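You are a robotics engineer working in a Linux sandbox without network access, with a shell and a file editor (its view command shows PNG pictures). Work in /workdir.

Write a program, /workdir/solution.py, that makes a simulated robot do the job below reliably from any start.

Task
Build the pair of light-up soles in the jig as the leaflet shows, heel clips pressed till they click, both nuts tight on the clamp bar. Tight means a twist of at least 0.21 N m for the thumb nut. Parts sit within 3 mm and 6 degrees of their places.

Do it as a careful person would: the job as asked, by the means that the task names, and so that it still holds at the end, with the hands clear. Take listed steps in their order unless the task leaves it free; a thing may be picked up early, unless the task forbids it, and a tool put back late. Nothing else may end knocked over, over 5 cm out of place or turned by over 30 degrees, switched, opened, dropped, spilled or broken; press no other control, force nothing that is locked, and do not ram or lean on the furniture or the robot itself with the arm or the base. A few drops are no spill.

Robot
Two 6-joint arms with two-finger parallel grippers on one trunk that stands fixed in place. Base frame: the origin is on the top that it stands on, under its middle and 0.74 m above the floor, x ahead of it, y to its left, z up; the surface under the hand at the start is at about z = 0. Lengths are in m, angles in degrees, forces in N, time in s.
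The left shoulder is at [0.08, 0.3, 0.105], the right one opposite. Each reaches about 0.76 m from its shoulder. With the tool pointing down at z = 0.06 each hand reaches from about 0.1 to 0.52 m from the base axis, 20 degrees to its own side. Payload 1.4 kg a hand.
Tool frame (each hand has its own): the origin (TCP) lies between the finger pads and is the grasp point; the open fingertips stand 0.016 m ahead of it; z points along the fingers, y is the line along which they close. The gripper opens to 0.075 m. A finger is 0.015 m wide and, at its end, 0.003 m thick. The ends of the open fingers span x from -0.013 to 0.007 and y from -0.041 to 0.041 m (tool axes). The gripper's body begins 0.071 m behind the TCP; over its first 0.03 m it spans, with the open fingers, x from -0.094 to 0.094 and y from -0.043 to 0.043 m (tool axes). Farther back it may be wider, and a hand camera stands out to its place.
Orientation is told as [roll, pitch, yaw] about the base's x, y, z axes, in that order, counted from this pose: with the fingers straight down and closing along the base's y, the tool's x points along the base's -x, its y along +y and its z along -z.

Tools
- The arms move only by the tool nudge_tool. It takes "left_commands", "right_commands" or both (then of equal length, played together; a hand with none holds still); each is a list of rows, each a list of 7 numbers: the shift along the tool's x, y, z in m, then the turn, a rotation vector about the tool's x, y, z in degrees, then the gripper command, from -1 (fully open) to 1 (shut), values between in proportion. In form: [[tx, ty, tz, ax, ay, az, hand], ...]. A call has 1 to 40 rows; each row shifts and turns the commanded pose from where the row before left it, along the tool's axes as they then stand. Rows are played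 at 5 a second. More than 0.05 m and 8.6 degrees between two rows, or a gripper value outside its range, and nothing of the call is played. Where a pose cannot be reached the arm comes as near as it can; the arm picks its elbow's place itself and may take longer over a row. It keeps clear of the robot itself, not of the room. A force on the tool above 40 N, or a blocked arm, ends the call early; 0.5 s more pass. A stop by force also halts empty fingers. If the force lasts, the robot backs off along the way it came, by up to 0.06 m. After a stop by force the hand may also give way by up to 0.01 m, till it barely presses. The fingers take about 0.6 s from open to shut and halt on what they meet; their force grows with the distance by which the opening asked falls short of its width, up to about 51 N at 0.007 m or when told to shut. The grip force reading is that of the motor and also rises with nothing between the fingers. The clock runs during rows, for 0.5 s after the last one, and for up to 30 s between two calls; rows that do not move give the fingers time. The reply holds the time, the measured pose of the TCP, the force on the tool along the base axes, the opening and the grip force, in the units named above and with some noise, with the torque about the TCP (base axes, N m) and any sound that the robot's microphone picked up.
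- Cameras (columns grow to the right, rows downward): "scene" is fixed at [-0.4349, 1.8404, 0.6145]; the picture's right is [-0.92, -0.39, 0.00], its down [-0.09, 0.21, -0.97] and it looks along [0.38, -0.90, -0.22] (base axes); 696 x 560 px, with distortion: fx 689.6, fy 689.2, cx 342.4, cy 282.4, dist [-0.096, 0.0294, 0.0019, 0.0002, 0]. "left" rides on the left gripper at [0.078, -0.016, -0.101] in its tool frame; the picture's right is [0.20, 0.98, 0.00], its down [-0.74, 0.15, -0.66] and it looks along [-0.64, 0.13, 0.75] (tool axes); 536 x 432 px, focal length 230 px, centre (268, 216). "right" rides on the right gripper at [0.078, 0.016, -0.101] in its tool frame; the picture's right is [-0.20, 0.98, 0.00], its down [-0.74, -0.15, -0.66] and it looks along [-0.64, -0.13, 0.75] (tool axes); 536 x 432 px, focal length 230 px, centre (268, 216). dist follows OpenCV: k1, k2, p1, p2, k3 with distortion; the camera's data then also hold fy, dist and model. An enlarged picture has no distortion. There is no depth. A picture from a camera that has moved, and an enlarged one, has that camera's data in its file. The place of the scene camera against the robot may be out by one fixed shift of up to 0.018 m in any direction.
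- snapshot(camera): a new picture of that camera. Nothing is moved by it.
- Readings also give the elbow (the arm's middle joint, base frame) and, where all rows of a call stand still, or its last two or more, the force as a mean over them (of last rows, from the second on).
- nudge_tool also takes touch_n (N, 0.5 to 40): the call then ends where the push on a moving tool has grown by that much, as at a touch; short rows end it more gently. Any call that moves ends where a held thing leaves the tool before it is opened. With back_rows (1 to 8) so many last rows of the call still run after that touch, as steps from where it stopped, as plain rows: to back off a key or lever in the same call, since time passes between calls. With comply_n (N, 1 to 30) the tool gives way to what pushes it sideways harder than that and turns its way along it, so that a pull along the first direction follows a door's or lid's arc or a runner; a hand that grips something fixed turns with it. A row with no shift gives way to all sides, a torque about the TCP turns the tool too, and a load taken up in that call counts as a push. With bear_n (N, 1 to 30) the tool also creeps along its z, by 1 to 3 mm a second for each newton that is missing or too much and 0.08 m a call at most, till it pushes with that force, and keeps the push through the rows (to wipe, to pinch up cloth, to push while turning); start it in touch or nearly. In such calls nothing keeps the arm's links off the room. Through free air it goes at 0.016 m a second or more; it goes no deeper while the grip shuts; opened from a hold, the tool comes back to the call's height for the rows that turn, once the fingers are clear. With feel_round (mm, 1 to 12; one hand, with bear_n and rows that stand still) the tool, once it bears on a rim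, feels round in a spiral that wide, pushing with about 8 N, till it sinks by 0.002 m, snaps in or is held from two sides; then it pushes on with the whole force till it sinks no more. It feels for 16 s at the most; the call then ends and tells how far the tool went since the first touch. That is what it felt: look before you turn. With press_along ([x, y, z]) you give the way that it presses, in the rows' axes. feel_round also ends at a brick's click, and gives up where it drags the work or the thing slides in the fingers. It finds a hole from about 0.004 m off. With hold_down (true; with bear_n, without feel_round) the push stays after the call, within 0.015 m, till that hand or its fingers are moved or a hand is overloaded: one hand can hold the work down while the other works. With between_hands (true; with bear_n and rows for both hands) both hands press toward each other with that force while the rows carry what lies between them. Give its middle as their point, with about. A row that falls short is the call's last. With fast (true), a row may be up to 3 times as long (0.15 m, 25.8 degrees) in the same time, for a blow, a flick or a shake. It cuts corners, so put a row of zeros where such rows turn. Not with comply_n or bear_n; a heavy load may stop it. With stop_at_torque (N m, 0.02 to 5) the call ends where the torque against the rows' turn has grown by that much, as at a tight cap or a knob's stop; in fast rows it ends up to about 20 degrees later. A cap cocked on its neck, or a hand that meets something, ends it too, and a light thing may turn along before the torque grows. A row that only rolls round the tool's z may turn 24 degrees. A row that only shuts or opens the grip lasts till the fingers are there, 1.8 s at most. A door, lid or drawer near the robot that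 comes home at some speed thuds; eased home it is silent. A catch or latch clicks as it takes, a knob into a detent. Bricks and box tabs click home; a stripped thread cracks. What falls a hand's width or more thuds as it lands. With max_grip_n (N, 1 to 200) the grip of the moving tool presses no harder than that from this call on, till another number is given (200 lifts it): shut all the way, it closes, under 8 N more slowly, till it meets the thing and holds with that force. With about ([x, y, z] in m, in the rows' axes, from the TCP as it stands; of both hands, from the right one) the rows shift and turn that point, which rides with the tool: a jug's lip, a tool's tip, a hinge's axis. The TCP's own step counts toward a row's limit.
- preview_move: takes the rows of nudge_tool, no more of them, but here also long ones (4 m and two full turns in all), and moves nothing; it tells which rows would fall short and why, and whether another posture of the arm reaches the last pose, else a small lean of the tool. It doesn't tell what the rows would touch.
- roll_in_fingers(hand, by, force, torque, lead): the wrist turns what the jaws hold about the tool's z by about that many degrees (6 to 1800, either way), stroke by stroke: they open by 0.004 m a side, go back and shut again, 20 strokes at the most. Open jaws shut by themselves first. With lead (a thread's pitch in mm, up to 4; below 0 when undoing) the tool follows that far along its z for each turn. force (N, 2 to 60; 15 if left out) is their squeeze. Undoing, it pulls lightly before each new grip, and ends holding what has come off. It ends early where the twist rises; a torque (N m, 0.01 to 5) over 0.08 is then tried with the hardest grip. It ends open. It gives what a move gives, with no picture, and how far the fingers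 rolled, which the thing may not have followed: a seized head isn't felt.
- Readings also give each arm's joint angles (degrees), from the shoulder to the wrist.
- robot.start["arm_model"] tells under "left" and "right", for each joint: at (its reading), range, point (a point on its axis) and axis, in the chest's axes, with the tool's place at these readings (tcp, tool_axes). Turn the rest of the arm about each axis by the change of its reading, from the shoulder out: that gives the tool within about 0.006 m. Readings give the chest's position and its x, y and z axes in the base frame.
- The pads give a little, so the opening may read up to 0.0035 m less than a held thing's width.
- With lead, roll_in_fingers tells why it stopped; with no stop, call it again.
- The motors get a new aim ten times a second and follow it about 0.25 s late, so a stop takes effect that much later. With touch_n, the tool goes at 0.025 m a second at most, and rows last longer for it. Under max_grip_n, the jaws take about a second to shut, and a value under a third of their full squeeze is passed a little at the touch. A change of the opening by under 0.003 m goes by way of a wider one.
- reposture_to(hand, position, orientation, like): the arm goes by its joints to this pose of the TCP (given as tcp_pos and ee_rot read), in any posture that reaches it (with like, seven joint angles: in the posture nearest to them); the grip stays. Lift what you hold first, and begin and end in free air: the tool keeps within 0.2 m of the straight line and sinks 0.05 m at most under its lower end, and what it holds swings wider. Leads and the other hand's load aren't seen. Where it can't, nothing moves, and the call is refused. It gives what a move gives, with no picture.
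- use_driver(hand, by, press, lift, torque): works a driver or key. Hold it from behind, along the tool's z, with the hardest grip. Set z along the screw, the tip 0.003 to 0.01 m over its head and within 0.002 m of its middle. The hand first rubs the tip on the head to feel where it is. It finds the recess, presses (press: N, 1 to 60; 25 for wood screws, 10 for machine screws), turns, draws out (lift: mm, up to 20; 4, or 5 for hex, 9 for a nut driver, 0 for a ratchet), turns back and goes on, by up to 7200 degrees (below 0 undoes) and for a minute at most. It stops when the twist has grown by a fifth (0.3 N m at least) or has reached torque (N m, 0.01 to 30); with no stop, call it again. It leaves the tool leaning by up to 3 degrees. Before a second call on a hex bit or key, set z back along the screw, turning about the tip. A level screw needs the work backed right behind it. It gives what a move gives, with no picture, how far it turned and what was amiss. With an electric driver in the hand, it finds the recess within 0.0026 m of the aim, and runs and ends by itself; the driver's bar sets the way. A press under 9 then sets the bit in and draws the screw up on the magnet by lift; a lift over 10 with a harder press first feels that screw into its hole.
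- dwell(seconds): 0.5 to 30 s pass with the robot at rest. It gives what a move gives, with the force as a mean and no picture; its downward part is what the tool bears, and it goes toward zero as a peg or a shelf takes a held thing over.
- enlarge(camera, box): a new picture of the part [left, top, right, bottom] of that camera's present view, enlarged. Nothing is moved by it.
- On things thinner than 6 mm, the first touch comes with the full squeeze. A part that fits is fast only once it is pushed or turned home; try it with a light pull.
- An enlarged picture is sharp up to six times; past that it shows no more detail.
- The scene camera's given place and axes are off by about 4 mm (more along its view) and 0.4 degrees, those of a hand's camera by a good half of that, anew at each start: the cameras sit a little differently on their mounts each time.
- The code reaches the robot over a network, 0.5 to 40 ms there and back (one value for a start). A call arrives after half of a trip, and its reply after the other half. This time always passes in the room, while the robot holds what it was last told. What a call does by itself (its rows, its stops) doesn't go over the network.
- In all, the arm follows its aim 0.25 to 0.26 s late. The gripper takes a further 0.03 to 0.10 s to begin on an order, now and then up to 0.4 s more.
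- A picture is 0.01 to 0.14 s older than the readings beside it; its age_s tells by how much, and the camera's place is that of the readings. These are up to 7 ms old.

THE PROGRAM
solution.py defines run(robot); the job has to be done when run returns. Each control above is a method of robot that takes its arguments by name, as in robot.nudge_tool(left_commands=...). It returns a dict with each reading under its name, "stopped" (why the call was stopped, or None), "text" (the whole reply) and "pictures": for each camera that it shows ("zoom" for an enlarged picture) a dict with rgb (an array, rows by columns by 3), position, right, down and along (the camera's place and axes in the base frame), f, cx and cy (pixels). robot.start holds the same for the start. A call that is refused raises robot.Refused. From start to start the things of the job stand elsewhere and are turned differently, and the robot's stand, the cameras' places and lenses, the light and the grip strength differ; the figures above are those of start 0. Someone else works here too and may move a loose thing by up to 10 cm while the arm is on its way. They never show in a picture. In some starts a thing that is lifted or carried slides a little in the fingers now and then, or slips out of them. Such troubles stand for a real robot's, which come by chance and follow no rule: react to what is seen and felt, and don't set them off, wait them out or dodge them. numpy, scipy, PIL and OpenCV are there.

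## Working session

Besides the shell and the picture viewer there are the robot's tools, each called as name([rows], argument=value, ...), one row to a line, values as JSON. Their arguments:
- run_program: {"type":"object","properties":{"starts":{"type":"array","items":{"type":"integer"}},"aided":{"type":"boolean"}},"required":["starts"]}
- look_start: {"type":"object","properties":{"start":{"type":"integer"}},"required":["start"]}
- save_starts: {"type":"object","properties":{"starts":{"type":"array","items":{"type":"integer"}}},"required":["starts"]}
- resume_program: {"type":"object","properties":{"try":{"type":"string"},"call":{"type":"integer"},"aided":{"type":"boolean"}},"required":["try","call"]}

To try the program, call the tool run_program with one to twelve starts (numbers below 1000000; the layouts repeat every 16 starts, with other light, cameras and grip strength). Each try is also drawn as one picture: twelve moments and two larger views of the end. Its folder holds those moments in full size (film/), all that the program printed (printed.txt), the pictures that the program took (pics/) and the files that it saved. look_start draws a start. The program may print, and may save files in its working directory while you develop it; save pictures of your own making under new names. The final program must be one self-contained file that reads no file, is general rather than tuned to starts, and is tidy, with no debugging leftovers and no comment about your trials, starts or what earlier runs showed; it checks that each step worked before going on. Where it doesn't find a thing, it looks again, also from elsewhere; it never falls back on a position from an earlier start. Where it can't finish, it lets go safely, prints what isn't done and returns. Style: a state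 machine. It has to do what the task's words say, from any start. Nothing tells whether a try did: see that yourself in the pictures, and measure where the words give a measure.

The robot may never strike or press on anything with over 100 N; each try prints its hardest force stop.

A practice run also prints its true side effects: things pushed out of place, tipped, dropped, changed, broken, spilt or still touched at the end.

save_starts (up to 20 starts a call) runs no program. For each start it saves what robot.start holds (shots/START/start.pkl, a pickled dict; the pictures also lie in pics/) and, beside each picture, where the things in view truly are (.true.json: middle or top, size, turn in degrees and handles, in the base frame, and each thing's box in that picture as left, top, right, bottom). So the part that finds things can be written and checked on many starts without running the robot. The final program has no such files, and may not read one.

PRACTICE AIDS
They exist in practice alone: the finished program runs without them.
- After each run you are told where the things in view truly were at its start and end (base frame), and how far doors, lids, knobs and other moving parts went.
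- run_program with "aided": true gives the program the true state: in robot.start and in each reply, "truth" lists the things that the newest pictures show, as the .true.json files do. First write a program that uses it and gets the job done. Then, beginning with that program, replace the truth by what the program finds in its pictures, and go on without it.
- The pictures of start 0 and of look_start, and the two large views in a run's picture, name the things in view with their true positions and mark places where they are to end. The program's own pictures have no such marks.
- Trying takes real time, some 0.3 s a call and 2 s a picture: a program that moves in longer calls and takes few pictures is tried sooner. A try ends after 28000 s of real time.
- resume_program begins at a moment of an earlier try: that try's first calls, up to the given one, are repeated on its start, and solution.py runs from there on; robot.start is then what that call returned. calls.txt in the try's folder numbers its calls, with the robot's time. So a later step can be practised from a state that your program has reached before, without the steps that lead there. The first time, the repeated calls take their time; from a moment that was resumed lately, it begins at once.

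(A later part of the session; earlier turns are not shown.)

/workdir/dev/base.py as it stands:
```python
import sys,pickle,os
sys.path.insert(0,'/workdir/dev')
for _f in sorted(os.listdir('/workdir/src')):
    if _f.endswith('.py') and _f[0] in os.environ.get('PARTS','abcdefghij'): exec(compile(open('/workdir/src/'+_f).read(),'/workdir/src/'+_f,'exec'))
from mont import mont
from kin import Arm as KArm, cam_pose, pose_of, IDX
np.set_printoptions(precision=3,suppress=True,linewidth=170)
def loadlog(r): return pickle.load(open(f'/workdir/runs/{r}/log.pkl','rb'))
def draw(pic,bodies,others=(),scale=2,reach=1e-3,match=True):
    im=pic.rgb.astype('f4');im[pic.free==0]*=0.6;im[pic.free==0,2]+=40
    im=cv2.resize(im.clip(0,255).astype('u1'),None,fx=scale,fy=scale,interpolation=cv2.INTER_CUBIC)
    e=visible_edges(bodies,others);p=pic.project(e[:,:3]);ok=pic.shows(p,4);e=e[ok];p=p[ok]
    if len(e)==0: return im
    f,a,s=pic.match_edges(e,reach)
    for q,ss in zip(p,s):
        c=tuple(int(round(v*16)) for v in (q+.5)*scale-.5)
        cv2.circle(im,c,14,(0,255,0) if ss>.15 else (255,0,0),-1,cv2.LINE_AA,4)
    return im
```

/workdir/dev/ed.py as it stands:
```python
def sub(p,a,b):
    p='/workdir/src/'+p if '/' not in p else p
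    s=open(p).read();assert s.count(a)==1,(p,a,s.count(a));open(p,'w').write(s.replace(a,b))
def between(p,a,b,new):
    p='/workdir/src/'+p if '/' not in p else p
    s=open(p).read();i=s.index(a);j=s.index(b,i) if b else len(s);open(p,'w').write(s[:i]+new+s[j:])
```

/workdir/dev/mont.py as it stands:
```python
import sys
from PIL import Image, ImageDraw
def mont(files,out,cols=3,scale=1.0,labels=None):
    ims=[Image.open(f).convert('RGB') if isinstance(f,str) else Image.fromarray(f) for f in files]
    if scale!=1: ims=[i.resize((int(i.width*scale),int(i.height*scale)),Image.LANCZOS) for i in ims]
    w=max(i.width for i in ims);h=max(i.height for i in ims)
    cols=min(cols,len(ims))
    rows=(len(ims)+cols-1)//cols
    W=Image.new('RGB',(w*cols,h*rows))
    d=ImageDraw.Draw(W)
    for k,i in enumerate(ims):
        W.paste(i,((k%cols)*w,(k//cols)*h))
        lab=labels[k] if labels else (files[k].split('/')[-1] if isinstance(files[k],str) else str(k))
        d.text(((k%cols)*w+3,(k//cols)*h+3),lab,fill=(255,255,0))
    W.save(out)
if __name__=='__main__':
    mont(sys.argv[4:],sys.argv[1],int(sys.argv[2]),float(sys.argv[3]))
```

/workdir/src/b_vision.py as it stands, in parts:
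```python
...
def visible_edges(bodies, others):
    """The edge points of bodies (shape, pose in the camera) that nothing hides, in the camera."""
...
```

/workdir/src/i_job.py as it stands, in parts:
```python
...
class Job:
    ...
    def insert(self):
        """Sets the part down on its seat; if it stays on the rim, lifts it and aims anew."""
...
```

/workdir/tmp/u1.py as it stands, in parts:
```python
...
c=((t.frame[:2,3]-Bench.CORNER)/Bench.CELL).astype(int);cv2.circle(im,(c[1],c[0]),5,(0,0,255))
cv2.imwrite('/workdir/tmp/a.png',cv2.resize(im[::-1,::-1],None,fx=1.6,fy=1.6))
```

```bash
cd /workdir; cat src/h_plan.py
```

```text
# -------------------------------------------------------------------------------------- grasps

BAR_GRIP = 56.0


class Grasp:
    """A way to hold a part: the grip frame in the part's frame.

    A `fine` grasp is good for fitting the part; the others serve only to bring it nearer. The
    `landing` is the grasp as it is when the part has been set down. A part that is gripped askew
    may turn in the fingers till it is only `narrowest` wide.
    """

    def __init__(self, place, yaw, lean, width, fine, cost, narrowest=np.inf):
        x, y, height = place
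        if height > 0:
            height = max(height, min(height, 2.5) + 5.5 * abs(np.sin(lean)))
        self.frame = flat_pose(x * MM, y * MM, height * MM, yaw) @ pose(turn([0, -lean, 0]))
        self.width, self.narrowest = width * MM, min(width, narrowest) * MM
        self.fine, self.label = fine, (x, y, yaw)
        self.cost, self.landing = cost + (lean / (12 * DEG)) ** 2 + 2 * (lean != 0), self

    def fits(self, gap):
        """Whether shut fingers with this gap can be holding the part."""
        widest = self.width + (3 if self.fine else 5) * MM
        return max(self.narrowest - 7 * MM, 0.5 * MM) < gap < widest

    def fouls(self, shape):
        """Whether the fingers would meet the part anywhere but where they are to hold it."""
        x, y, z = (apply(inverse(self.frame), shape.edges[:, :3] * MM) / MM).T
        far, thick = (np.interp(z, FINGER[:, 0], FINGER[:, k]) for k in (1, 2))
        aside = np.abs(y) - self.width / MM / 2
        return np.any((z > -1) & (x > -7) & (x < far + 2) & (aside > 4.5) & (aside < thick + 9))

    def hand_frame(self, frame, gap=0.0):
        """The hand's pose for a part at `frame`, with the fingertips clear of the bench.

        The hand follows a part's tilt only by a third, and reaches down to its lower side.
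        """
        aligned = frame @ self.frame
        hand = moved(aligned, np.r_[0, 0, 0, 2 / 3 * np.cross(frame[:3, 2], UP)])
        height = hand[2, 3] - self.width / 2 * (abs(aligned[2, 1]) - abs(hand[2, 1]))
        lowest = 0.6 * MM + 6 * MM * abs(hand[2, 0]) + gap / 2 * abs(hand[2, 1])
        return pose(hand[:3, :3], (*hand[:2, 3], max(height, lowest)))


def breadth(outline, yaw, offset=0.0):
    """Where fingers that close across `yaw`, `offset` off the middle, meet an outline."""
    ends = np.vstack([outline, outline[:1]]) @ turn([0, 0, yaw])[:2, :2]
    dense = np.vstack([np.linspace(start, end, int(np.linalg.norm(end - start)) + 2)
                       for start, end in zip(ends, ends[1:])])
    across = dense[np.abs(dense[:, 0] - offset) < 5.5, 1]
    return turn([0, 0, yaw])[:2, :2] @ [offset, (across.max() + across.min()) / 2], np.ptp(across)


def righting_grasps(shape, middle):
    """Grasps along the axis about which a part has fallen.

    Most of them land it with another lean of the hand, and so turn it back onto its feet.
    """
    middle, grasps = apply(shape.lie, middle), []
    for spin, way, lean in itertools.product(shape.spins, (1, -1), range(-32, 49, 8)):
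        yaw = spin + (way < 0) * np.pi
        tip = middle - turn([0, 0, yaw]) @ turn([0, -lean * DEG, 0]) @ [0, 0, 4]
        place, width = (*tip[:2], max(tip[2], 2.5)), breadth(shape.outline, 0, middle[0])[1]
        grasps.append(Grasp(place, yaw, lean * DEG, width, False, 0))
        for landing in (46, -32):
            back = np.sign(shape.fall) * way * (landing - lean)
            if back >= shape.least_turn:
                grasp = Grasp(place, yaw, lean * DEG, width, False, abs(90 - back) / 2.5)
                final = (way < 0) * np.pi - shape.yaw * DEG
                hand = pose(turn([0, 0, final]) @ turn([0, -landing * DEG, 0]))
                points = apply(hand @ inverse(grasp.frame), shape.edges[:, :3] * MM) / MM
                grasp.landing = Grasp((*-points[:, :2].mean(0), max(-points[:, 2].min(), 2.5)),
                                      final, landing * DEG, width, False, 0)
                grasps.append(grasp)
    return grasps


def grasps_of(name, form):
    shape = SHAPES[name, form]
    outline, grasps = shape.outline, []

    def add(point, height, yaw, width, fine, cost, steepest, narrowest=np.inf):
        for lean in np.r_[0, -10, -20, -28, 8:steepest + 1:4] * DEG:
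            grasps.append(
                Grasp((*point, height), yaw, lean, width, fine and lean == 0, cost, narrowest))

    def add_all_round(point, height, yaws):
        for yaw in yaws:
            askew = 0 if shape.period < 20 * DEG else abs(wrap(yaw, np.pi / 2)) / DEG
            width = breadth(outline, yaw)[1]
            add(point, height, yaw, width, askew < 1 and not shape.tipped,
                (askew > 1) * 2 + askew / 6 + width / 10, 48,
                np.ptp(outline, axis=0).min() if askew > 1 else width)

    def add_pinches(loop, wall, height, cost, steepest):
        for at, along in loop:
            middle = at + wall / 2 * np.array([-along[1], along[0]])
            for way in (1, -1):
                add(middle, height, np.arctan2(*way * along[::-1]), wall, False, cost, steepest)

    tangents = list(zip(outline, unit(np.gradient(outline, axis=0))))
    if shape.tipped:
        middle = {"heel clip": (12, 0, 9.4), "thumb nut": (0, 0, 10.6)}.get(name, (0, 0, 5.7))
        grasps = righting_grasps(shape, middle)
        yaws = np.arange(0, 360, 15) * DEG
        if name != "heel clip":
            add_all_round((0, 0), max(shape.height / MM / 2 - 4, 2.5), yaws)
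        elif form != "on its head":
            across = np.abs(np.sin(yaws)) > 0.6
            add_all_round((0, 0), max(apply(shape.lie, (-18, 0, 9.4))[2] - 6, 1.5), yaws[across])
    elif name in SOLES:
        height = {"outsole": 3.0, "midsole": 10.0, "insole": 1.3}[name]
        for offset, yaw in itertools.product((-18, -52, 5), (0, np.pi)):
            (point, width), fine = breadth(outline, 0, offset), offset == -18
            depth = 0.0 if fine and name == "insole" else height
            add(point, depth, yaw, width, fine, 4 * (not fine), 28)
        point, width = breadth(outline, 0, -18)
        wall = {"outsole": 2.6, "midsole": 19.5}.get(name)
        for yaw, flank in itertools.product((0, np.pi), (1, -1) if wall else ()):
            add(point + [0, flank * (width - wall) / 2], height + 2.5, yaw, wall, False, 6, 28)
        if name == "outsole":
            add_pinches(tangents[1::22], wall, height + 2.5, 9, 12)
    elif name == "clamp bar":
        for yaw in (0, np.pi):
            add((-BAR_GRIP * np.cos(yaw), 0), 3.0, yaw, breadth(outline, 0)[1], True, 0, 20)
            for offset in (0, BAR_GRIP * np.cos(yaw), 90, -90):
                add((offset, 0), 3.0, yaw, breadth(outline, 0)[1], False, abs(offset) / 15, 20)
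    elif name == "heel clip":
        point, width = breadth(outline, 0, 12)
        for yaw in (0, np.pi):
            add(point, 7.0, yaw, width, True, 0, 48)
        add_pinches(tangents[6:len(outline) // 2 - 5:3], 2.8, 11.0, 3, 48)
    else:
        add_all_round((0, 0), 5.5, np.arange(0, 360, 10) * DEG)
    return [grasp for grasp in grasps if not grasp.fouls(shape)]


GRASPS = {key: grasps_of(*key) for key in SHAPES if key[0] not in ("jig", "fingers")}


class Move:
    """One hand takes a part with a grasp and puts it at `goal`: its seat or a spot on the bench.

    `slack` is how far the fingertips may be kept from their depth by what lies around the part;
    `onward` are the grasps with which the part is to be taken on if it is set down.
    """

    def __init__(self, hand, thing, grasp, gap, slack, cost):
        self.hand, self.thing, self.grasp = hand, thing, grasp
        self.gap, self.slack, self.cost = gap, slack, cost
        self.goal = self.base = self.seat = self.onward = None
        self.final, self.on_stud, self.presses = False, False, 0

    @property
    def grip_frame(self):
        return self.grasp.hand_frame(self.thing.frame, self.gap)

    @property
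    def failures(self):
        return self.thing.failures[self.hand.name, self.grasp.label]


class Planner:
    """Chooses the hand, the grasp and, where one move is not enough, a spot to set a part down."""
    BACK_OFF = pose(None, (0, 0, 18 * MM))

    def __init__(self, bench, hands, main):
        self.bench, self.hands, self.main = bench, hands, main

    def room(self, hand, frames):
        room = hand.calibration.room
        return np.minimum(room(frames), room(frames @ self.BACK_OFF))

    def free_gap(self, chart, frame, grasp, slack=0.0):
        """How wide the fingers may open around a part without touching anything; or None.

        The farther a point of the hand is from the fingertips, the more room it is given.
        """
        for spare in (18 * MM, 12 * MM, 8 * MM):
            gap = min(grasp.width + spare, WIDE_OPEN)
            points = np.maximum(hand_points(gap), [-1, -1, slack])
            points = np.vstack([points, points + [0, 0, 25 * MM], points + [0, 0, 50 * MM]])
            placed = apply(grasp.hand_frame(frame, gap), points)
            heights = self.bench.look_up(chart, placed)
            if np.all(placed[:, 2] > heights + 0.07 * (heights > 0) * (points[:, 2] - slack)):
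                return gap
        return None

    def picks(self, hand, thing, chart, grasps, slack=0.0):
        """The moves that can begin with one of these grasps, the easiest first."""
        frames = np.array([grasp.hand_frame(thing.frame) for grasp in grasps])
        moves = []
        for grasp, room in zip(grasps, self.room(hand, frames)):
            gap = self.free_gap(chart, thing.frame, grasp, slack) if room > 1 * DEG else None
            if gap:
                tight = max(0, 16 - (gap - grasp.width) / MM) / 2 + max(0, 4 - room / DEG)
                cost = grasp.cost + tight + 6 * thing.failures[hand.name, grasp.label]
                moves.append(Move(hand, thing, grasp, gap, slack, cost))
        moves = sorted(moves, key=lambda move: move.cost)
        able = (move for move in moves if hand.clears_itself(move.grip_frame))
        return list(itertools.islice(able, 40))

    def fitting_grasps(self, thing, seat):
        """The fine grasps with which the main hand can put a part on its seat, and in what pose."""
        upright, options = (thing.name, 0 if thing.shape.tipped else thing.form), {}
        goals = np.array([seat @ flat_pose(0, 0, 0, yaw) for yaw in SHAPES[upright].spins])
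        for grasp in GRASPS[upright]:
            if grasp.fine:
                frames = goals @ grasp.frame
                roll = np.abs(self.main.linkage.solve(frames)[0][:, 5])
                room = self.room(self.main, frames)
                strain = roll + 12 * np.maximum(0, 7 * DEG - room)
                strain[(room <= 0) | (roll > 112 * DEG)] = np.inf
                if strain.min() < np.inf:
                    options[grasp] = goals[strain.argmin()]
        if not options:
            raise Trouble(f"no hand reaches the place of the {thing.name}")
        return options

    def revisit(self, thing, place):
        """The move by which the main hand would have put a part on its place."""
        goals = self.fitting_grasps(thing, place)
        grasp = min(goals, key=lambda grasp: np.abs(difference(goals[grasp], thing.frame)[5]))
        move = Move(self.main, thing, grasp, min(grasp.width + 18 * MM, WIDE_OPEN), 0.0, 0.0)
        move.goal, move.final = goals[grasp], True
        return move

    def spots(self, thing, chart):
        """Poses on bare bench where a part has room, with what speaks against each."""
        space = self.bench.elbow_room(chart)
        ahead, aside = np.arange(0.14, 0.56, 0.016), np.arange(-0.7, 0.71, 0.016)
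        centres = np.stack(np.meshgrid(ahead, aside), -1)
        centres = centres[self.bench.look_up(space, centres) > 22 * MM]
        for hand in self.hands:
            centres = centres[np.linalg.norm(centres - hand.foot[:2], axis=1) > 0.2]
        outline = cv2.convexHull((thing.shape.outline * MM).astype(np.float32))[:, 0]
        outline = outline[::1 + len(outline) // 24]
        frames, costs = [], []
        for yaw in np.arange(0, 2 * np.pi, 15 * DEG):
            frame = flat_pose(0, 0, 0, yaw)
            spare = self.bench.look_up(space, centres[:, None] + outline @ frame[:2, :2].T).min(1)
            fits = spare > 8 * MM
            frames.append(np.tile(frame, (fits.sum(), 1, 1)))
            frames[-1][:, :2, 3] = centres[fits]
            costs.append(np.maximum(0, 30 - spare[fits] / MM) / 5)
        return np.concatenate(frames), np.concatenate(costs)

    def set_down(self, moves, onward):
        """The best of some moves, bound for a spot where the main hand can take the part on."""
        chart = self.bench.heights(without=moves[0].thing)
        spots, costs = self.spots(moves[0].thing, chart)
        onward = onward[::1 + len(onward) // 8]
        handy = np.array([self.room(self.main, spots @ grasp.frame) > 5 * DEG for grasp in onward])
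        middle = np.array([self.bench.jig.frame[0, 3], 0.25 * self.main.foot[1]])
        distances = np.linalg.norm(spots[:, :2, 3] - middle, axis=1)
        costs = costs + np.where(handy.any(0), 6 * distances, 100 + 66 * distances)

        def is_free(spot, grasp):
            return self.free_gap(chart, spot, grasp) is not None

        choices = []
        for move in moves:
            landings = spots @ move.grasp.landing.frame
            reached = np.flatnonzero(self.room(move.hand, landings) > 4 * DEG)
            for i in reached[np.argsort(costs[reached])][:600:3]:
                next_grasps = [grasp for grasp, able in zip(onward, handy[:, i]) if able]
                if is_free(spots[i], move.grasp.landing) and (
                        not next_grasps or any(is_free(spots[i], grasp) for grasp in next_grasps)):
                    move.goal, move.final, move.onward = spots[i], False, onward
                    choices.append((move.cost + costs[i], move))
                    break
        if not choices:
            raise Trouble(f"there is no room to set the {moves[0].thing.name} down")
        return min(choices, key=lambda choice: choice[0])[1]

    def plan(self, thing, place):
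        """The next move that brings a loose part to its place, or nearer to it."""
        chart, grasps = self.bench.heights(without=thing), GRASPS[thing.name, thing.form]
        goals = self.fitting_grasps(thing, place)
        if thing.shape.tipped:
            onward = [grasp for grasp in grasps if grasp.landing is not grasp]
            grasps = [grasp for grasp in grasps if grasp.landing is grasp]
            moves = [move for hand in self.hands
                     for move in self.picks(hand, thing, chart, onward)[:12] if move.failures < 2]
            if moves:
                return self.set_down(moves, list(goals))
        else:
            onward = list(goals)
            moves = self.picks(self.main, thing, chart, onward)
            if moves and moves[0].failures < 2 and tilt_of(thing.frame) < 5 * DEG:
                moves[0].goal, moves[0].final, moves[0].onward = goals[moves[0].grasp], True, onward
                return moves[0]
        moves = []
        for slack in np.array([0, 4, 9, 16]) * MM:
            for hand in self.hands:
                picks = self.picks(hand, thing, chart, grasps, slack)
                moves += picks[:6] + picks[6::4]
            if any(not move.failures for move in moves):
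                break
        if not moves:
            raise Trouble(f"no hand can take the {thing.name} from where it lies")
        return self.set_down(moves, onward)
```

```bash
cd /workdir; python3 - <<'E'
import sys;sys.path.insert(0,'dev')
from ed import *
sub('dev/base.py',"    e=visible_edges(bodies,others);p=","    if not bodies: return im\n    e=visible_edges(bodies,others);p=")
import cv2,glob,numpy as np
fs=sorted(glob.glob('runs/040_start119/v*_on.png'))[2:12]+sorted(glob.glob('runs/040_start120/v*_on.png'))[6:8]
ims=[]
for f in fs:
    i=cv2.resize(cv2.imread(f),(402,324));cv2.putText(i,f[-20:],(5,15),0,.5,(255,255,255));ims.append(i)
cv2.imwrite('tmp/a.png',np.vstack([np.hstack(ims[i:i+4]) for i in (0,4,8)]))
E
grep -A16 "INJ ('arch shank', 1)" runs/040_start119/log.txt | cut -c1-160
```

```text
   INJ ('arch shank', 1) rel [ 1.48  3.21 14.62  0.13 -0.36 -0.06]
   [509] r {'max_grip_n': 200} at [ 263.05 -102.88   54.54   -0.57    0.09   -0.92] F [-0.3  0.2  0.3] T 0.02 gap 0.0 
!! insert: injected drop ('arch shank', 1)
== recover ('arch shank', 1) [509] t=796 
== choose ('arch shank', 1) [511] t=800 
== inspect ('arch shank', 1) [511] t=800 
   [514] gauge jig z1.5 sup 0.94 seen 93 step [0.   0.21 0.04 0.02 0.03 0.07]
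   [514] gauge midsole z0.4 sup 0.86 seen 86 step [ 0.01 -0.    0.09  0.01 -0.07 -0.01]
   [514] gauge arch shank z2 sup 0.63 seen 63 step [ 0.13 -2.06  0.05  0.21  0.93 -0.1 ]
   [514] gauge arch shank z2 sup 0.48 seen 48 step [ 0.62 -0.74 -0.8  -1.12  0.54  4.03]
   [514] gauge arch shank z2 sup 0.98 seen 98 step [-0.37  3.15  1.26  7.25  0.65 -0.15]
   [514] gauge arch shank z2 sup 0.49 seen 49 step [ 0.27 -2.25 -0.22 -0.82  1.89  1.08]
   [514] gauge arch shank z2 sup 0.47 seen 47 step [-1.95 -0.44  0.26 -0.17 -1.    5.54]
   [514] gauge arch shank z2 sup 0.35 seen 35 step [ 1.89 -0.9  -0.15 -0.32 -0.16  4.14]
   ONPLACE [-0.37  2.53  8.26 27.25  0.67 -0.04]
== check ('arch shank', 1) [514] t=802 
   [516] gauge jig z1.5 sup 0.97 seen 96 step [ 0.01 -0.01 -0.08 -0.01  0.   -0.  ]
```

View /workdir/tmp/a.png

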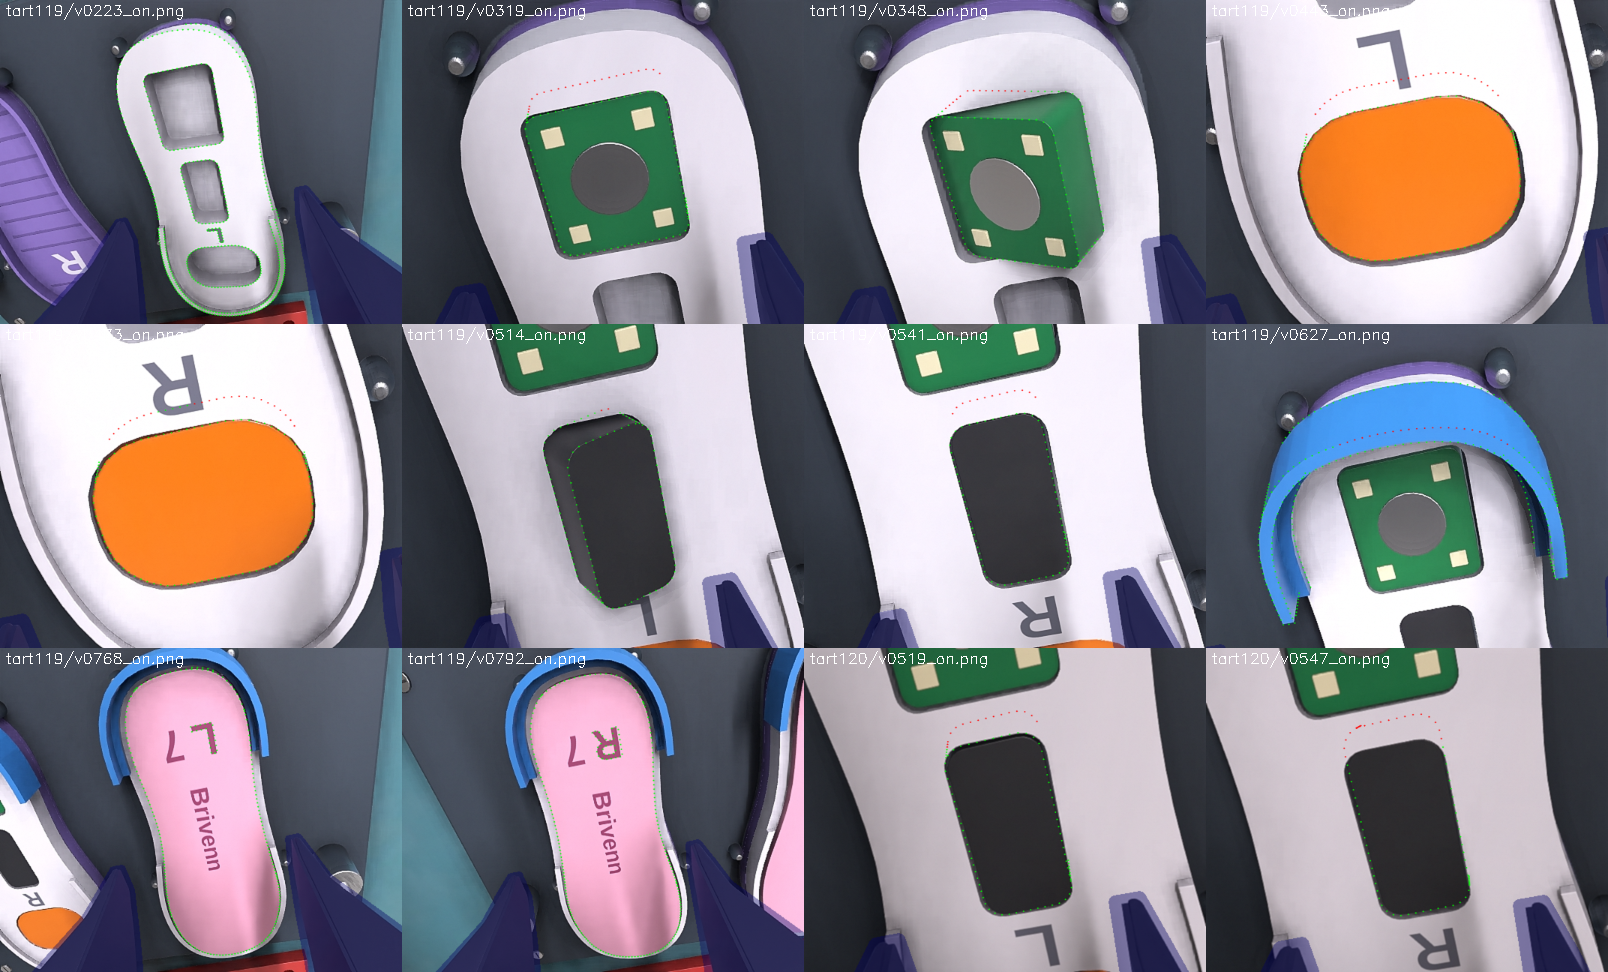

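```bash
cd /workdir; grep -A22 "INJ ('arch shank', 1)" runs/040_start119/log.txt | tail -7| cut -c1-160;  grep -A22 "INJ ('arch shank', -1)" runs/040_start120/log.txt | tail -17| cut -c1-160; echo; for r in runs/03[3479]*; do awk '/^== check/{c=1} /^== [^c]|^== choose/{c=0} c&&/gauge arch shank z0.4/{printf "%s/%s ",$7,$9}' $r/log.txt; done; echo;  for p in "light module" "gel pad" "heel clip"; do for r in runs/03[3479]*; do awk -v p="gauge $p z0.4" '/^== check/{c=1} /^== [^c]|^== choose/{c=0} c&&index($0,p){printf "%s ",$7}' $r/log.txt; done; echo; done; for p in outsole insole; do for r in runs/03[3479]*; do awk -v p="gauge $p z0.4" '/^== check/{c=1} /^== [^c]|^== choose/{c=0} c&&index($0,p){printf "%s ",$6}' $r/log.txt; done; echo; done; cat src/f_scene.py | sed -n 1,140p
```

```text
   [516] gauge jig z1.5 sup 0.97 seen 96 step [ 0.01 -0.01 -0.08 -0.01  0.   -0.  ]
   [516] gauge midsole z0.4 sup 0.99 seen 99 step [ 0.    0.    0.08  0.02 -0.06 -0.01]
   [516] gauge arch shank z4 sup 0.60 seen 60 step [ 0.01 -1.84 -0.59  0.83  0.5  -0.04]
   [516] gauge arch shank z0.4 sup 0.60 seen 60 step [ 0.37 -2.05 -0.03  0.01  0.   -0.05]
== choose ('arch shank', -1) [516] t=802 
== approach ('arch shank', -1) [516] t=802 0 right final thing [ 399.48 -357.75    0.      0.      0.    164.24] grasp [  0.    0.    5.5   0.    0.  180. ] gap
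   [519] spot n=1 sup 1.00 seen 0 step [-0.56  1.11 -0.15  0.3  -0.48 -0.45] 
   [547] gauge jig z1.5 sup 0.93 seen 88 step [ 0.6  -0.82  0.28 -0.03  0.02 -0.26]
   [547] gauge midsole z0.4 sup 0.99 seen 99 step [-0.05  0.01  0.09  0.01 -0.03  0.02]
   [547] gauge arch shank z2 sup 0.92 seen 81 step [ 1.   -0.2   1.34  1.23 -0.25 -0.14]
   [547] gauge arch shank z2 sup 0.45 seen 32 step [ 0.2  -0.68 -1.04  2.18  0.14 -0.83]
   [547] gauge arch shank z2 sup 0.79 seen 69 step [ 2.55  1.7  -1.53 -4.01 -0.01  0.22]
   [547] gauge arch shank z2 sup 0.39 seen 27 step [-1.01 -1.3   0.53 -1.1   1.14  0.5 ]
   [547] gauge arch shank z2 sup 0.93 seen 84 step [ 1.97 -0.45 -1.39  1.36 -1.24  1.34]
   [547] gauge arch shank z2 sup 0.85 seen 74 step [ 1.44 -0.48 -1.3   1.41 -2.13 -1.5 ]
   ONPLACE [ 1.4  -0.45  4.04  1.57 17.99  1.1 ]
== check ('arch shank', -1) [547] t=839 
   [549] gauge jig z1.5 sup 0.93 seen 88 step [ 0.01  0.01  0.01 -0.    0.    0.  ]
   [549] gauge midsole z0.4 sup 0.99 seen 99 step [-0.02 -0.    0.09  0.   -0.04 -0.  ]
   [549] gauge arch shank z4 sup 0.82 seen 82 step [ 1.35 -0.23  2.02  1.57 -0.55 -0.08]
   [549] gauge arch shank z0.4 sup 0.95 seen 95 step [ 0.36 -0.3   0.19  0.01  0.03 -0.28]
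== choose ('heel clip', 1) [549] t=839 
== approach ('heel clip', 1) [549] t=839 0 left [284.  52.  45.] thing [412.31 168.05   0.     0.     0.   -14.73] grasp [ 6.55 31.39 11.    0.    0.    6.27] g
   [553] spot n=1 sup 0.98 seen 0 step [ 0.81 -0.44 -1.36  0.1  -0.37 -0.28] 

0.70/111 0.83/103 0.96/118 0.82/115 0.92/117 0.83/115 0.75/121 0.89/118 0.72/120 0.91/115 0.86/109 0.96/111 0.93/105 0.85/99 0.94/97 0.89/108 0.59/99 0.95/115 0.81/118 0.89/111 0.75/103 0.97/117 0.72/117 0.94/117 0.81/121 0.96/121 0.95/115 0.95/111 0.97/111 0.95/115 0.88/109 0.91/111 0.89/118 0.94/118 0.86/121 0.78/115 0.80/121 0.61/115 0.47/118 0.96/118 0.93/111 0.51/117 0.95/115 0.96/117 0.57/103 0.96/117 0.86/118 0.82/117 0.96/111 0.80/120 0.93/0 0.88/0 0.80/0 0.90/0 0.90/0 0.96/0 0.90/0 0.83/0 0.95/0 0.97/0 0.80/0 0.95/0 0.91/0 0.88/0 
0.99 0.99 0.98 0.98 0.96 0.93 0.98 0.98 0.94 0.94 0.98 0.98 0.98 0.97 0.98 0.98 0.99 0.99 0.98 0.98 0.98 0.98 0.98 0.98 0.97 0.98 0.98 0.98 0.99 0.99 0.98 0.95 0.96 0.97 0.95 0.99 0.94 0.96 0.98 0.98 0.98 0.92 0.99 0.99 0.95 0.97 0.98 0.98 0.98 0.98 0.94 0.98 0.99 0.98 0.99 0.98 0.98 0.98 0.97 0.94 0.98 0.99 0.97 
0.96 0.97 0.97 0.99 0.97 0.98 0.95 0.97 0.97 0.97 0.96 0.99 0.98 0.98 0.98 1.00 0.97 0.96 0.98 0.94 0.98 0.97 0.93 0.98 0.96 0.94 0.95 0.90 0.99 0.97 0.97 0.97 0.96 0.98 0.98 0.97 0.92 0.97 0.97 0.96 0.97 0.92 0.95 0.91 0.95 0.96 0.95 0.97 0.95 0.93 0.98 0.96 0.96 0.95 0.96 0.99 0.99 0.96 0.94 0.98 0.96 0.98 
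0.93 0.92 0.93 0.90 0.93 0.88 0.94 0.94 0.92 0.91 0.93 0.89 0.94 0.90 0.93 0.93 0.93 0.93 0.94 0.92 0.92 0.92 0.93 0.93 0.93 0.93 0.93 0.94 0.92 0.92 0.93 0.93 0.95 0.90 0.92 0.84 0.92 0.92 0.94 0.93 0.94 0.94 0.98 0.94 0.93 0.93 0.93 0.94 0.92 0.94 0.93 0.93 0.92 0.89 0.93 0.91 0.93 0.93 0.94 0.92 
1.00 0.98 1.00 1.00 1.00 1.00 1.00 1.00 0.99 1.00 1.00 1.00 1.00 1.00 1.00 1.00 1.00 0.99 1.00 1.00 1.00 0.99 1.00 1.00 1.00 1.00 1.00 1.00 1.00 1.00 1.00 1.00 1.00 1.00 1.00 1.00 1.00 1.00 1.00 1.00 1.00 1.00 1.00 1.00 1.00 1.00 1.00 1.00 1.00 1.00 1.00 1.00 1.00 1.00 1.00 1.00 1.00 1.00 1.00 1.00 1.00 1.00 1.00 0.99 
0.99 0.96 0.98 0.97 0.98 0.97 1.00 0.97 0.99 0.96 0.99 0.97 0.99 0.96 0.99 0.97 1.00 0.96 1.00 0.97 1.00 0.96 0.99 0.97 1.00 0.78 1.00 0.97 1.00 0.97 0.99 0.97 0.99 0.96 0.99 0.97 0.95 0.97 1.00 0.97 1.00 0.97 0.99 0.97 1.00 0.97 1.00 0.97 0.99 0.96 0.99 0.97 1.00 0.97 0.99 0.97 1.00 0.96 1.00 0.97 0.99 0.94 


# ------------------------------------------------------------------------------------ the bench

STAND_TOP = 18 * MM
SOLES = ("outsole", "midsole", "insole")
COUNTS = {"jig": 1, "outsole": 2, "midsole": 2, "insole": 2, "clamp bar": 1, "light module": 2,
          "arch shank": 2, "gel pad": 2, "heel clip": 2, "thumb nut": 2}
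SIGHTINGS = {"outsole": 3, "midsole": 3, "clamp bar": 2, "jig": 4, "insole": 1, "heel clip": 1,
             "gel pad": 1, "light module": 1, "arch shank": 1, "thumb nut": 1}


class Thing:
    """A part or the jig. Once a part is built in, it has a `base` and a `seat`: its pose on it."""

    def __init__(self, name, form, frame):
        self.name, self.form, self.frame, self.merit = name, form, frame, 0.0
        self.shape, self.lies_level = SHAPES[name, form], True
        self.base = self.seat = None
        self.failures = collections.Counter()

    def corners(self, frame=None):
        outline = self.shape.outline * MM
        points = [np.c_[outline, np.full(len(outline), z)] for z in (0, self.shape.height)]
        return apply(self.frame if frame is None else frame, np.vstack(points))

    def distance(self, point):
        return np.linalg.norm(self.frame[:2, 3] - point[:2])

    def matches(self, other):
        turned = wrap(yaw_of(self.frame) - yaw_of(other.frame), self.shape.period)
        return (self.name, self.form) == (other.name, other.form) and abs(turned) < 20 * DEG

    def serves_for(self, name, side):
        return self.name == name and (name not in SOLES or self.form == side)


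def forms_of(name, tipped=False):
    """The forms to look for. A heel clip on its head passes for upright till it fails to click."""
    return [form for (kind, form), shape in SHAPES.items() if kind == name
            and (tipped or not shape.tipped) and (kind, form) != ("heel clip", "on its head")]


def level_of(name, frame):
    """The height of what a loose thing lies on."""
    return STAND_TOP if name == "insole" and frame[2, 3] > STAND_TOP / 2 else 0.0


def shown_share(view, thing):
    points = apply(inverse(view.camera) @ thing.frame, thing.shape.edges[:, :3] * MM)
    return view.pictures[0].shows(view.pictures[0].project(points)).mean()


def is_above_bench(view, thing, seen):
    return -5 * MM < thing.corners(view.frame @ seen)[:, 2].min() < STUD_TOP * MM


def is_genuine(view, thing, seen):
    """Tells a black part from a shadow or a pocket, and a light module's top from its back."""
    shape, picture, frame = thing.shape, view.pictures[0], inverse(view.hand.mount) @ seen

    def likeness_at(loop, height):
        pixels = picture.project(apply(frame, np.c_[loop, np.full(len(loop), height)] * MM))
        return likeness(shape.colour, picture.sample(pixels[None]), picture.bench).mean()

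    if shape.colour == "black":
        face = np.vstack([shape.outline * share for share in (0.3, 0.6)])
        return likeness_at(face, shape.height / MM) > 0.6
    if thing.name == "light module":
        frame = frame @ pose(shape.lie[:3, :3], shape.lie[:3, 3] * MM)
        toward_top = -unit(apply(frame, 6 * MM * UP)) @ frame[:3, 2]
        is_plain = likeness_at(circle(7), 11.4 * (toward_top > 0)) > 0.5
        return abs(toward_top) < 0.3 or is_plain == (toward_top < 0)
    return True


def measure(view, thing, reach, shifts=()):
    """Fits a loose thing to a view, starting from its pose; gives the fit and the pose seen."""
    tilt = np.clip(2 * np.sqrt(view.hand.calibration.spread[3, 3]), 1.5 * DEG, 4 * DEG)
    tilt = tilt if thing.lies_level else 10 * DEG
    start = inverse(view.camera) @ thing.frame
    doubt = [10 * MM, 10 * MM, 0.15 * tilt - 2 * MM, tilt, tilt, 8 * DEG]
    fit = fit_with_care(view.pictures, [(thing.shape, start)], start, doubt, reach, shifts)
    return fit, view.hand.mount @ fit.frame


def measure_askew(view, thing):
    """As `measure`, for a part that may have come to lie tilted on something."""
    start, doubt = inverse(view.camera) @ thing.frame, np.repeat([12 * MM, 15 * DEG], 3)
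    reach = 3 * MM + thing.shape.radius / 15
    fits = [fit_edges(view.pictures, [(thing.shape, start)], start, doubt, reach,
                      start=[0, 0, 0, roll * DEG, pitch * DEG, 0])
            for roll, pitch in ((0, 0), (22, 0), (-22, 0), (0, 12), (0, -12))]
    fit = max(fits, key=lambda fit: fit.support)
    return fit, view.hand.mount @ fit.frame


def take_in(view, thing, fit, seen):
    """Lets a thing that lies level teach the arm, and notes where it is."""
    calibration, level = view.hand.calibration, level_of(thing.name, view.frame @ seen)
    thing.lies_level = calibration.learn(view.joints, seen, fit.spread, level, thing)
    thing.frame = calibration.place(thing, level) if thing.lies_level else view.frame @ seen
    thing.merit = fit.support


def credit(sighting):
    """How well a sighting fits; that a part has fallen over must be plain to see."""
    thing, fit, _ = sighting
    return fit.support - 0.04 * thing.shape.tipped


def rough_matches(view, name, form, centre, leeway, level, axis):
    """The poses near a point in which a shape's silhouette fits best, with their scores."""
    shape = SHAPES[name, form]
    angles = np.arange(0, shape.period, np.clip(7 * MM / shape.radius, 3 * DEG, 10 * DEG))
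    if axis is not None:
        angles = angles[np.abs(wrap(angles - axis, np.pi)) < 13 * DEG]
    matches = match_outline(view.pictures[0], view.camera, shape, centre, level,
                            leeway + shape.tipped * shape.height / 3, angles)
    best = max(matches, key=lambda match: match[0])
    turned = [match for match in matches if abs(wrap(yaw_of(match[1]) - yaw_of(best[1]))) > 2]
    if turned and shape.period > np.pi:
        return [best, max(turned, key=lambda match: match[0])]
    return [best]


def recognise(view, name, centre, leeway, level, askew, forms=None, axis=None):
    """The best sighting (thing, fit, pose seen) of a kind of thing near a point, or None."""
    trials = [(score, Thing(name, form, frame)) for form in forms or forms_of(name, askew)
              for score, frame in rough_matches(view, name, form, centre, leeway, level, axis)]
    sightings = []
    for score, thing in trials:
        if score > 0.25 and shown_share(view, thing) > 0.5:
            fit, seen = measure(view, thing, 7 * MM if thing.shape.radius > 50 * MM else 3 * MM)
            if 0.45 < fit.support < 0.93:
                thing.frame = laid_down(view.frame @ seen, level)
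                fit, seen = max((fit, seen), measure(view, thing, 4 * MM),
                                key=lambda pair: pair[0].support)
            sightings.append((thing, fit, seen))
            if askew and fit.support < 0.94 and not thing.shape.tipped:
```

```bash
cd /workdir; grep -h -A4 '^== tamp' runs/0[23]*/log.txt | grep -v settled | grep -v heed | cut -c1-130 | head -50; grep -n 'PLATE_TOP\|MIDSOLE_TOP\|POCKETS' src/c_models.py | head; grep -h -A3 '^== let_go' runs/039_start110/log.txt | grep 'bear_n\|==' | cut -c1-120 | head -40
```

```text
== tamp ('insole', -1) [801] t=1210 
   [804] l {'bear_n': 5} at [300.21 193.2   43.63  -0.1   -0.52   0.13] F [0.1 0.1 2.5] T 0.01 gap 3.0 
   [805] l {'bear_n': 5} at [300.33 193.    43.45  -0.1   -0.62   0.13] F [ 0.1 -0.9  5.7] T 0.03 gap 3.0 
   [806] l {'bear_n': 5} at [299.06 193.39  40.28  -0.2   -0.63   0.03] F [-1.   0.3  4.7] T -0.02 gap 3.0 
--
== tamp ('arch shank', 1) [461] t=706 
   [464] r {'bear_n': 5} at [268.56 -97.78  37.74  -0.34   0.6   -0.62] F [0.5 0.3 0.2] T 0.0 gap 3.6 
   [465] r {'bear_n': 5} at [268.28 -97.69  34.94  -0.33   0.6   -0.62] F [ 0.2 -0.6  5.7] T 0.0 gap 3.8 
   [466] r {'bear_n': 5} at [268.42 -97.95  34.76  -0.15   0.4   -0.62] F [-2.1 -2.3  4.4] T -0.04 gap 3.8 
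--
== tamp ('insole', 1) [590] t=939 
   [594] r {'bear_n': 5} at [324.19 -88.    43.38   0.19  -0.11   0.83] F [-0.1 -0.4  0.6] T 0.02 gap 4.8 
--
== tamp ('arch shank', 1) [434] t=635 
   [438] r {'bear_n': 5} at [ 267.91 -100.16   38.87    0.17    0.3    -0.57] F [0.  0.3 0.1] T 0.02 gap 4.1 
--
== tamp ('arch shank', 1) [639] t=840 
   [642] r {'bear_n': 5} at [268.99 -97.84  36.96  -0.21  -0.05   0.2 ] F [-2.4 -0.6 -0.4] T 0.01 gap 3.8 
   [643] r {'bear_n': 5} at [268.85 -97.41  34.97  -0.02  -0.25   0.2 ] F [2.  0.3 4.7] T -0.01 gap 3.8 
21:PLATE_TOP, POST_TOP, BAR_TOP, STUD_TOP = 12.0, 40.5, 52.3, 66.3
23:MIDSOLE_TOP = 20.0
24:POCKETS = {"light module": (-54.8, 32, 28, 3.1), "arch shank": (-12.9, 36, 18, 4.0),
36:    jig = Shape("slate", plate, PLATE_TOP, spacing=3.0)
37:    jig.edge(plate, PLATE_TOP - 0.6)
39:    jig.solid((plate, 0, PLATE_TOP - 0.6))
42:            jig.edge(mirrored(SOLE + [0, SLOT], side), PLATE_TOP + 0.2, LIGHT_PAINT)
43:            add_letter(jig, side, middle, size, PLATE_TOP + 0.2, LIGHT_PAINT)
45:            jig.edge(circle(8.1, (end, side * 132)), PLATE_TOP + 1.1, LIGHT_PAINT)
48:        jig.solid((circle(22, stud), PLATE_TOP, POST_TOP - 0.3))
== let_go ('outsole', 1) [131] t=217 
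   [132] r {'bear_n': 7} rel [-0.29  0.74  0.02 -0.14 -0.08 -0.16] F [0.7 0.4 6.4] T -0.02 gap 59.2 
== check ('outsole', 1) [135] t=223 
== let_go ('outsole', -1) [170] t=290 
   [171] r {'bear_n': 7} rel [ 0.36  0.19 -0.19  0.12 -0.29 -0.14] F [ 0.1 -0.2  5.8] T -0.02 gap 58.7 
== check ('outsole', -1) [174] t=295 
== let_go ('midsole', 1) [212] t=360 
   [213] r {'bear_n': 7} rel [ 0.3   0.19 -0.36  0.16 -0.35  0.14] F [0.6 0.8 7.1] T 0.04 gap 58.9 
== check ('midsole', 1) [216] t=365 
== let_go ('midsole', -1) [235] t=389 
   [236] r {'bear_n': 7} rel [ 0.5  -0.15 -0.07 -0.02 -0.22  0.05] F [ 0.4 -1.4  5. ] T -0.02 gap 59.1 
== check ('midsole', -1) [239] t=395 
== let_go ('light module', 1) [276] t=464 
   [277] r {'bear_n': 7} rel [-0.04  0.6   6.01  0.09 -0.27  0.01] F [ 0.9 -0.4  7.2] T -0.01 gap 26.9 
== check ('light module', 1) [280] t=469 
== let_go ('light module', -1) [318] t=528 
   [319] r {'bear_n': 7} rel [ 0.63  0.46  6.11  0.18 -0.53  0.08] F [0.7 0.7 8. ] T 0.0 gap 27.0 
== check ('light module', -1) [322] t=533 
== let_go ('gel pad', 1) [341] t=558 
   [342] r {'bear_n': 7} rel [-1.57 -0.53  6.96 -0.14  0.4   0.03] F [-0.4  1.   5.2] T -0.01 gap 33.0 
== check ('gel pad', 1) [345] t=563 
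== let_go ('gel pad', -1) [389] t=639 
   [390] r {'bear_n': 7} rel [-1.09 -0.8   7.43 -0.22  0.3   0.05] F [0.3 1.2 4.2] T -0.01 gap 33.1 
== check ('gel pad', -1) [393] t=644 
== let_go ('arch shank', 1) [429] t=710 
   [430] r {'bear_n': 7} rel [-0.18 -0.75  7.27 -0.18  0.03 -0.03] F [-0.6  0.1  7.2] T 0.03 gap 17.0 
== check ('arch shank', 1) [433] t=716 
== let_go ('arch shank', -1) [454] t=744 
   [455] r {'bear_n': 7} rel [ 0.82  0.67  6.81 -0.01 -0.17  0.01] F [0.9 0.7 6.3] T 0.0 gap 17.2 
== check ('arch shank', -1) [458] t=749 
== let_go ('heel clip', 1) [494] t=818 
   [495] r {'bear_n': 7} rel [-0.43 -0.68 -0.88  0.09 -0.08 -0.33] F [0.3 0.3 8.2] T 0.01 gap 65.1 
== check ('heel clip', 1) [498] t=823 
== let_go ('heel clip', -1) [535] t=888 
   [536] r {'bear_n': 7} rel [ 0.69  1.01 -0.8   0.32 -0.44 -0.26] F [0.  0.1 8.4] T -0.05 gap 65.2 
== check ('heel clip', -1) [539] t=893 
== let_go ('insole', 1) [606] t=952 
   [607] r {'bear_n': 7} rel [ 0.13  0.62  0.32  0.14 -0.06 -0.07] F [0.4 0.2 6.9] T 0.03 gap 49.6 
== check ('insole', 1) [610] t=958 
== let_go ('insole', -1) [628] t=984 
```

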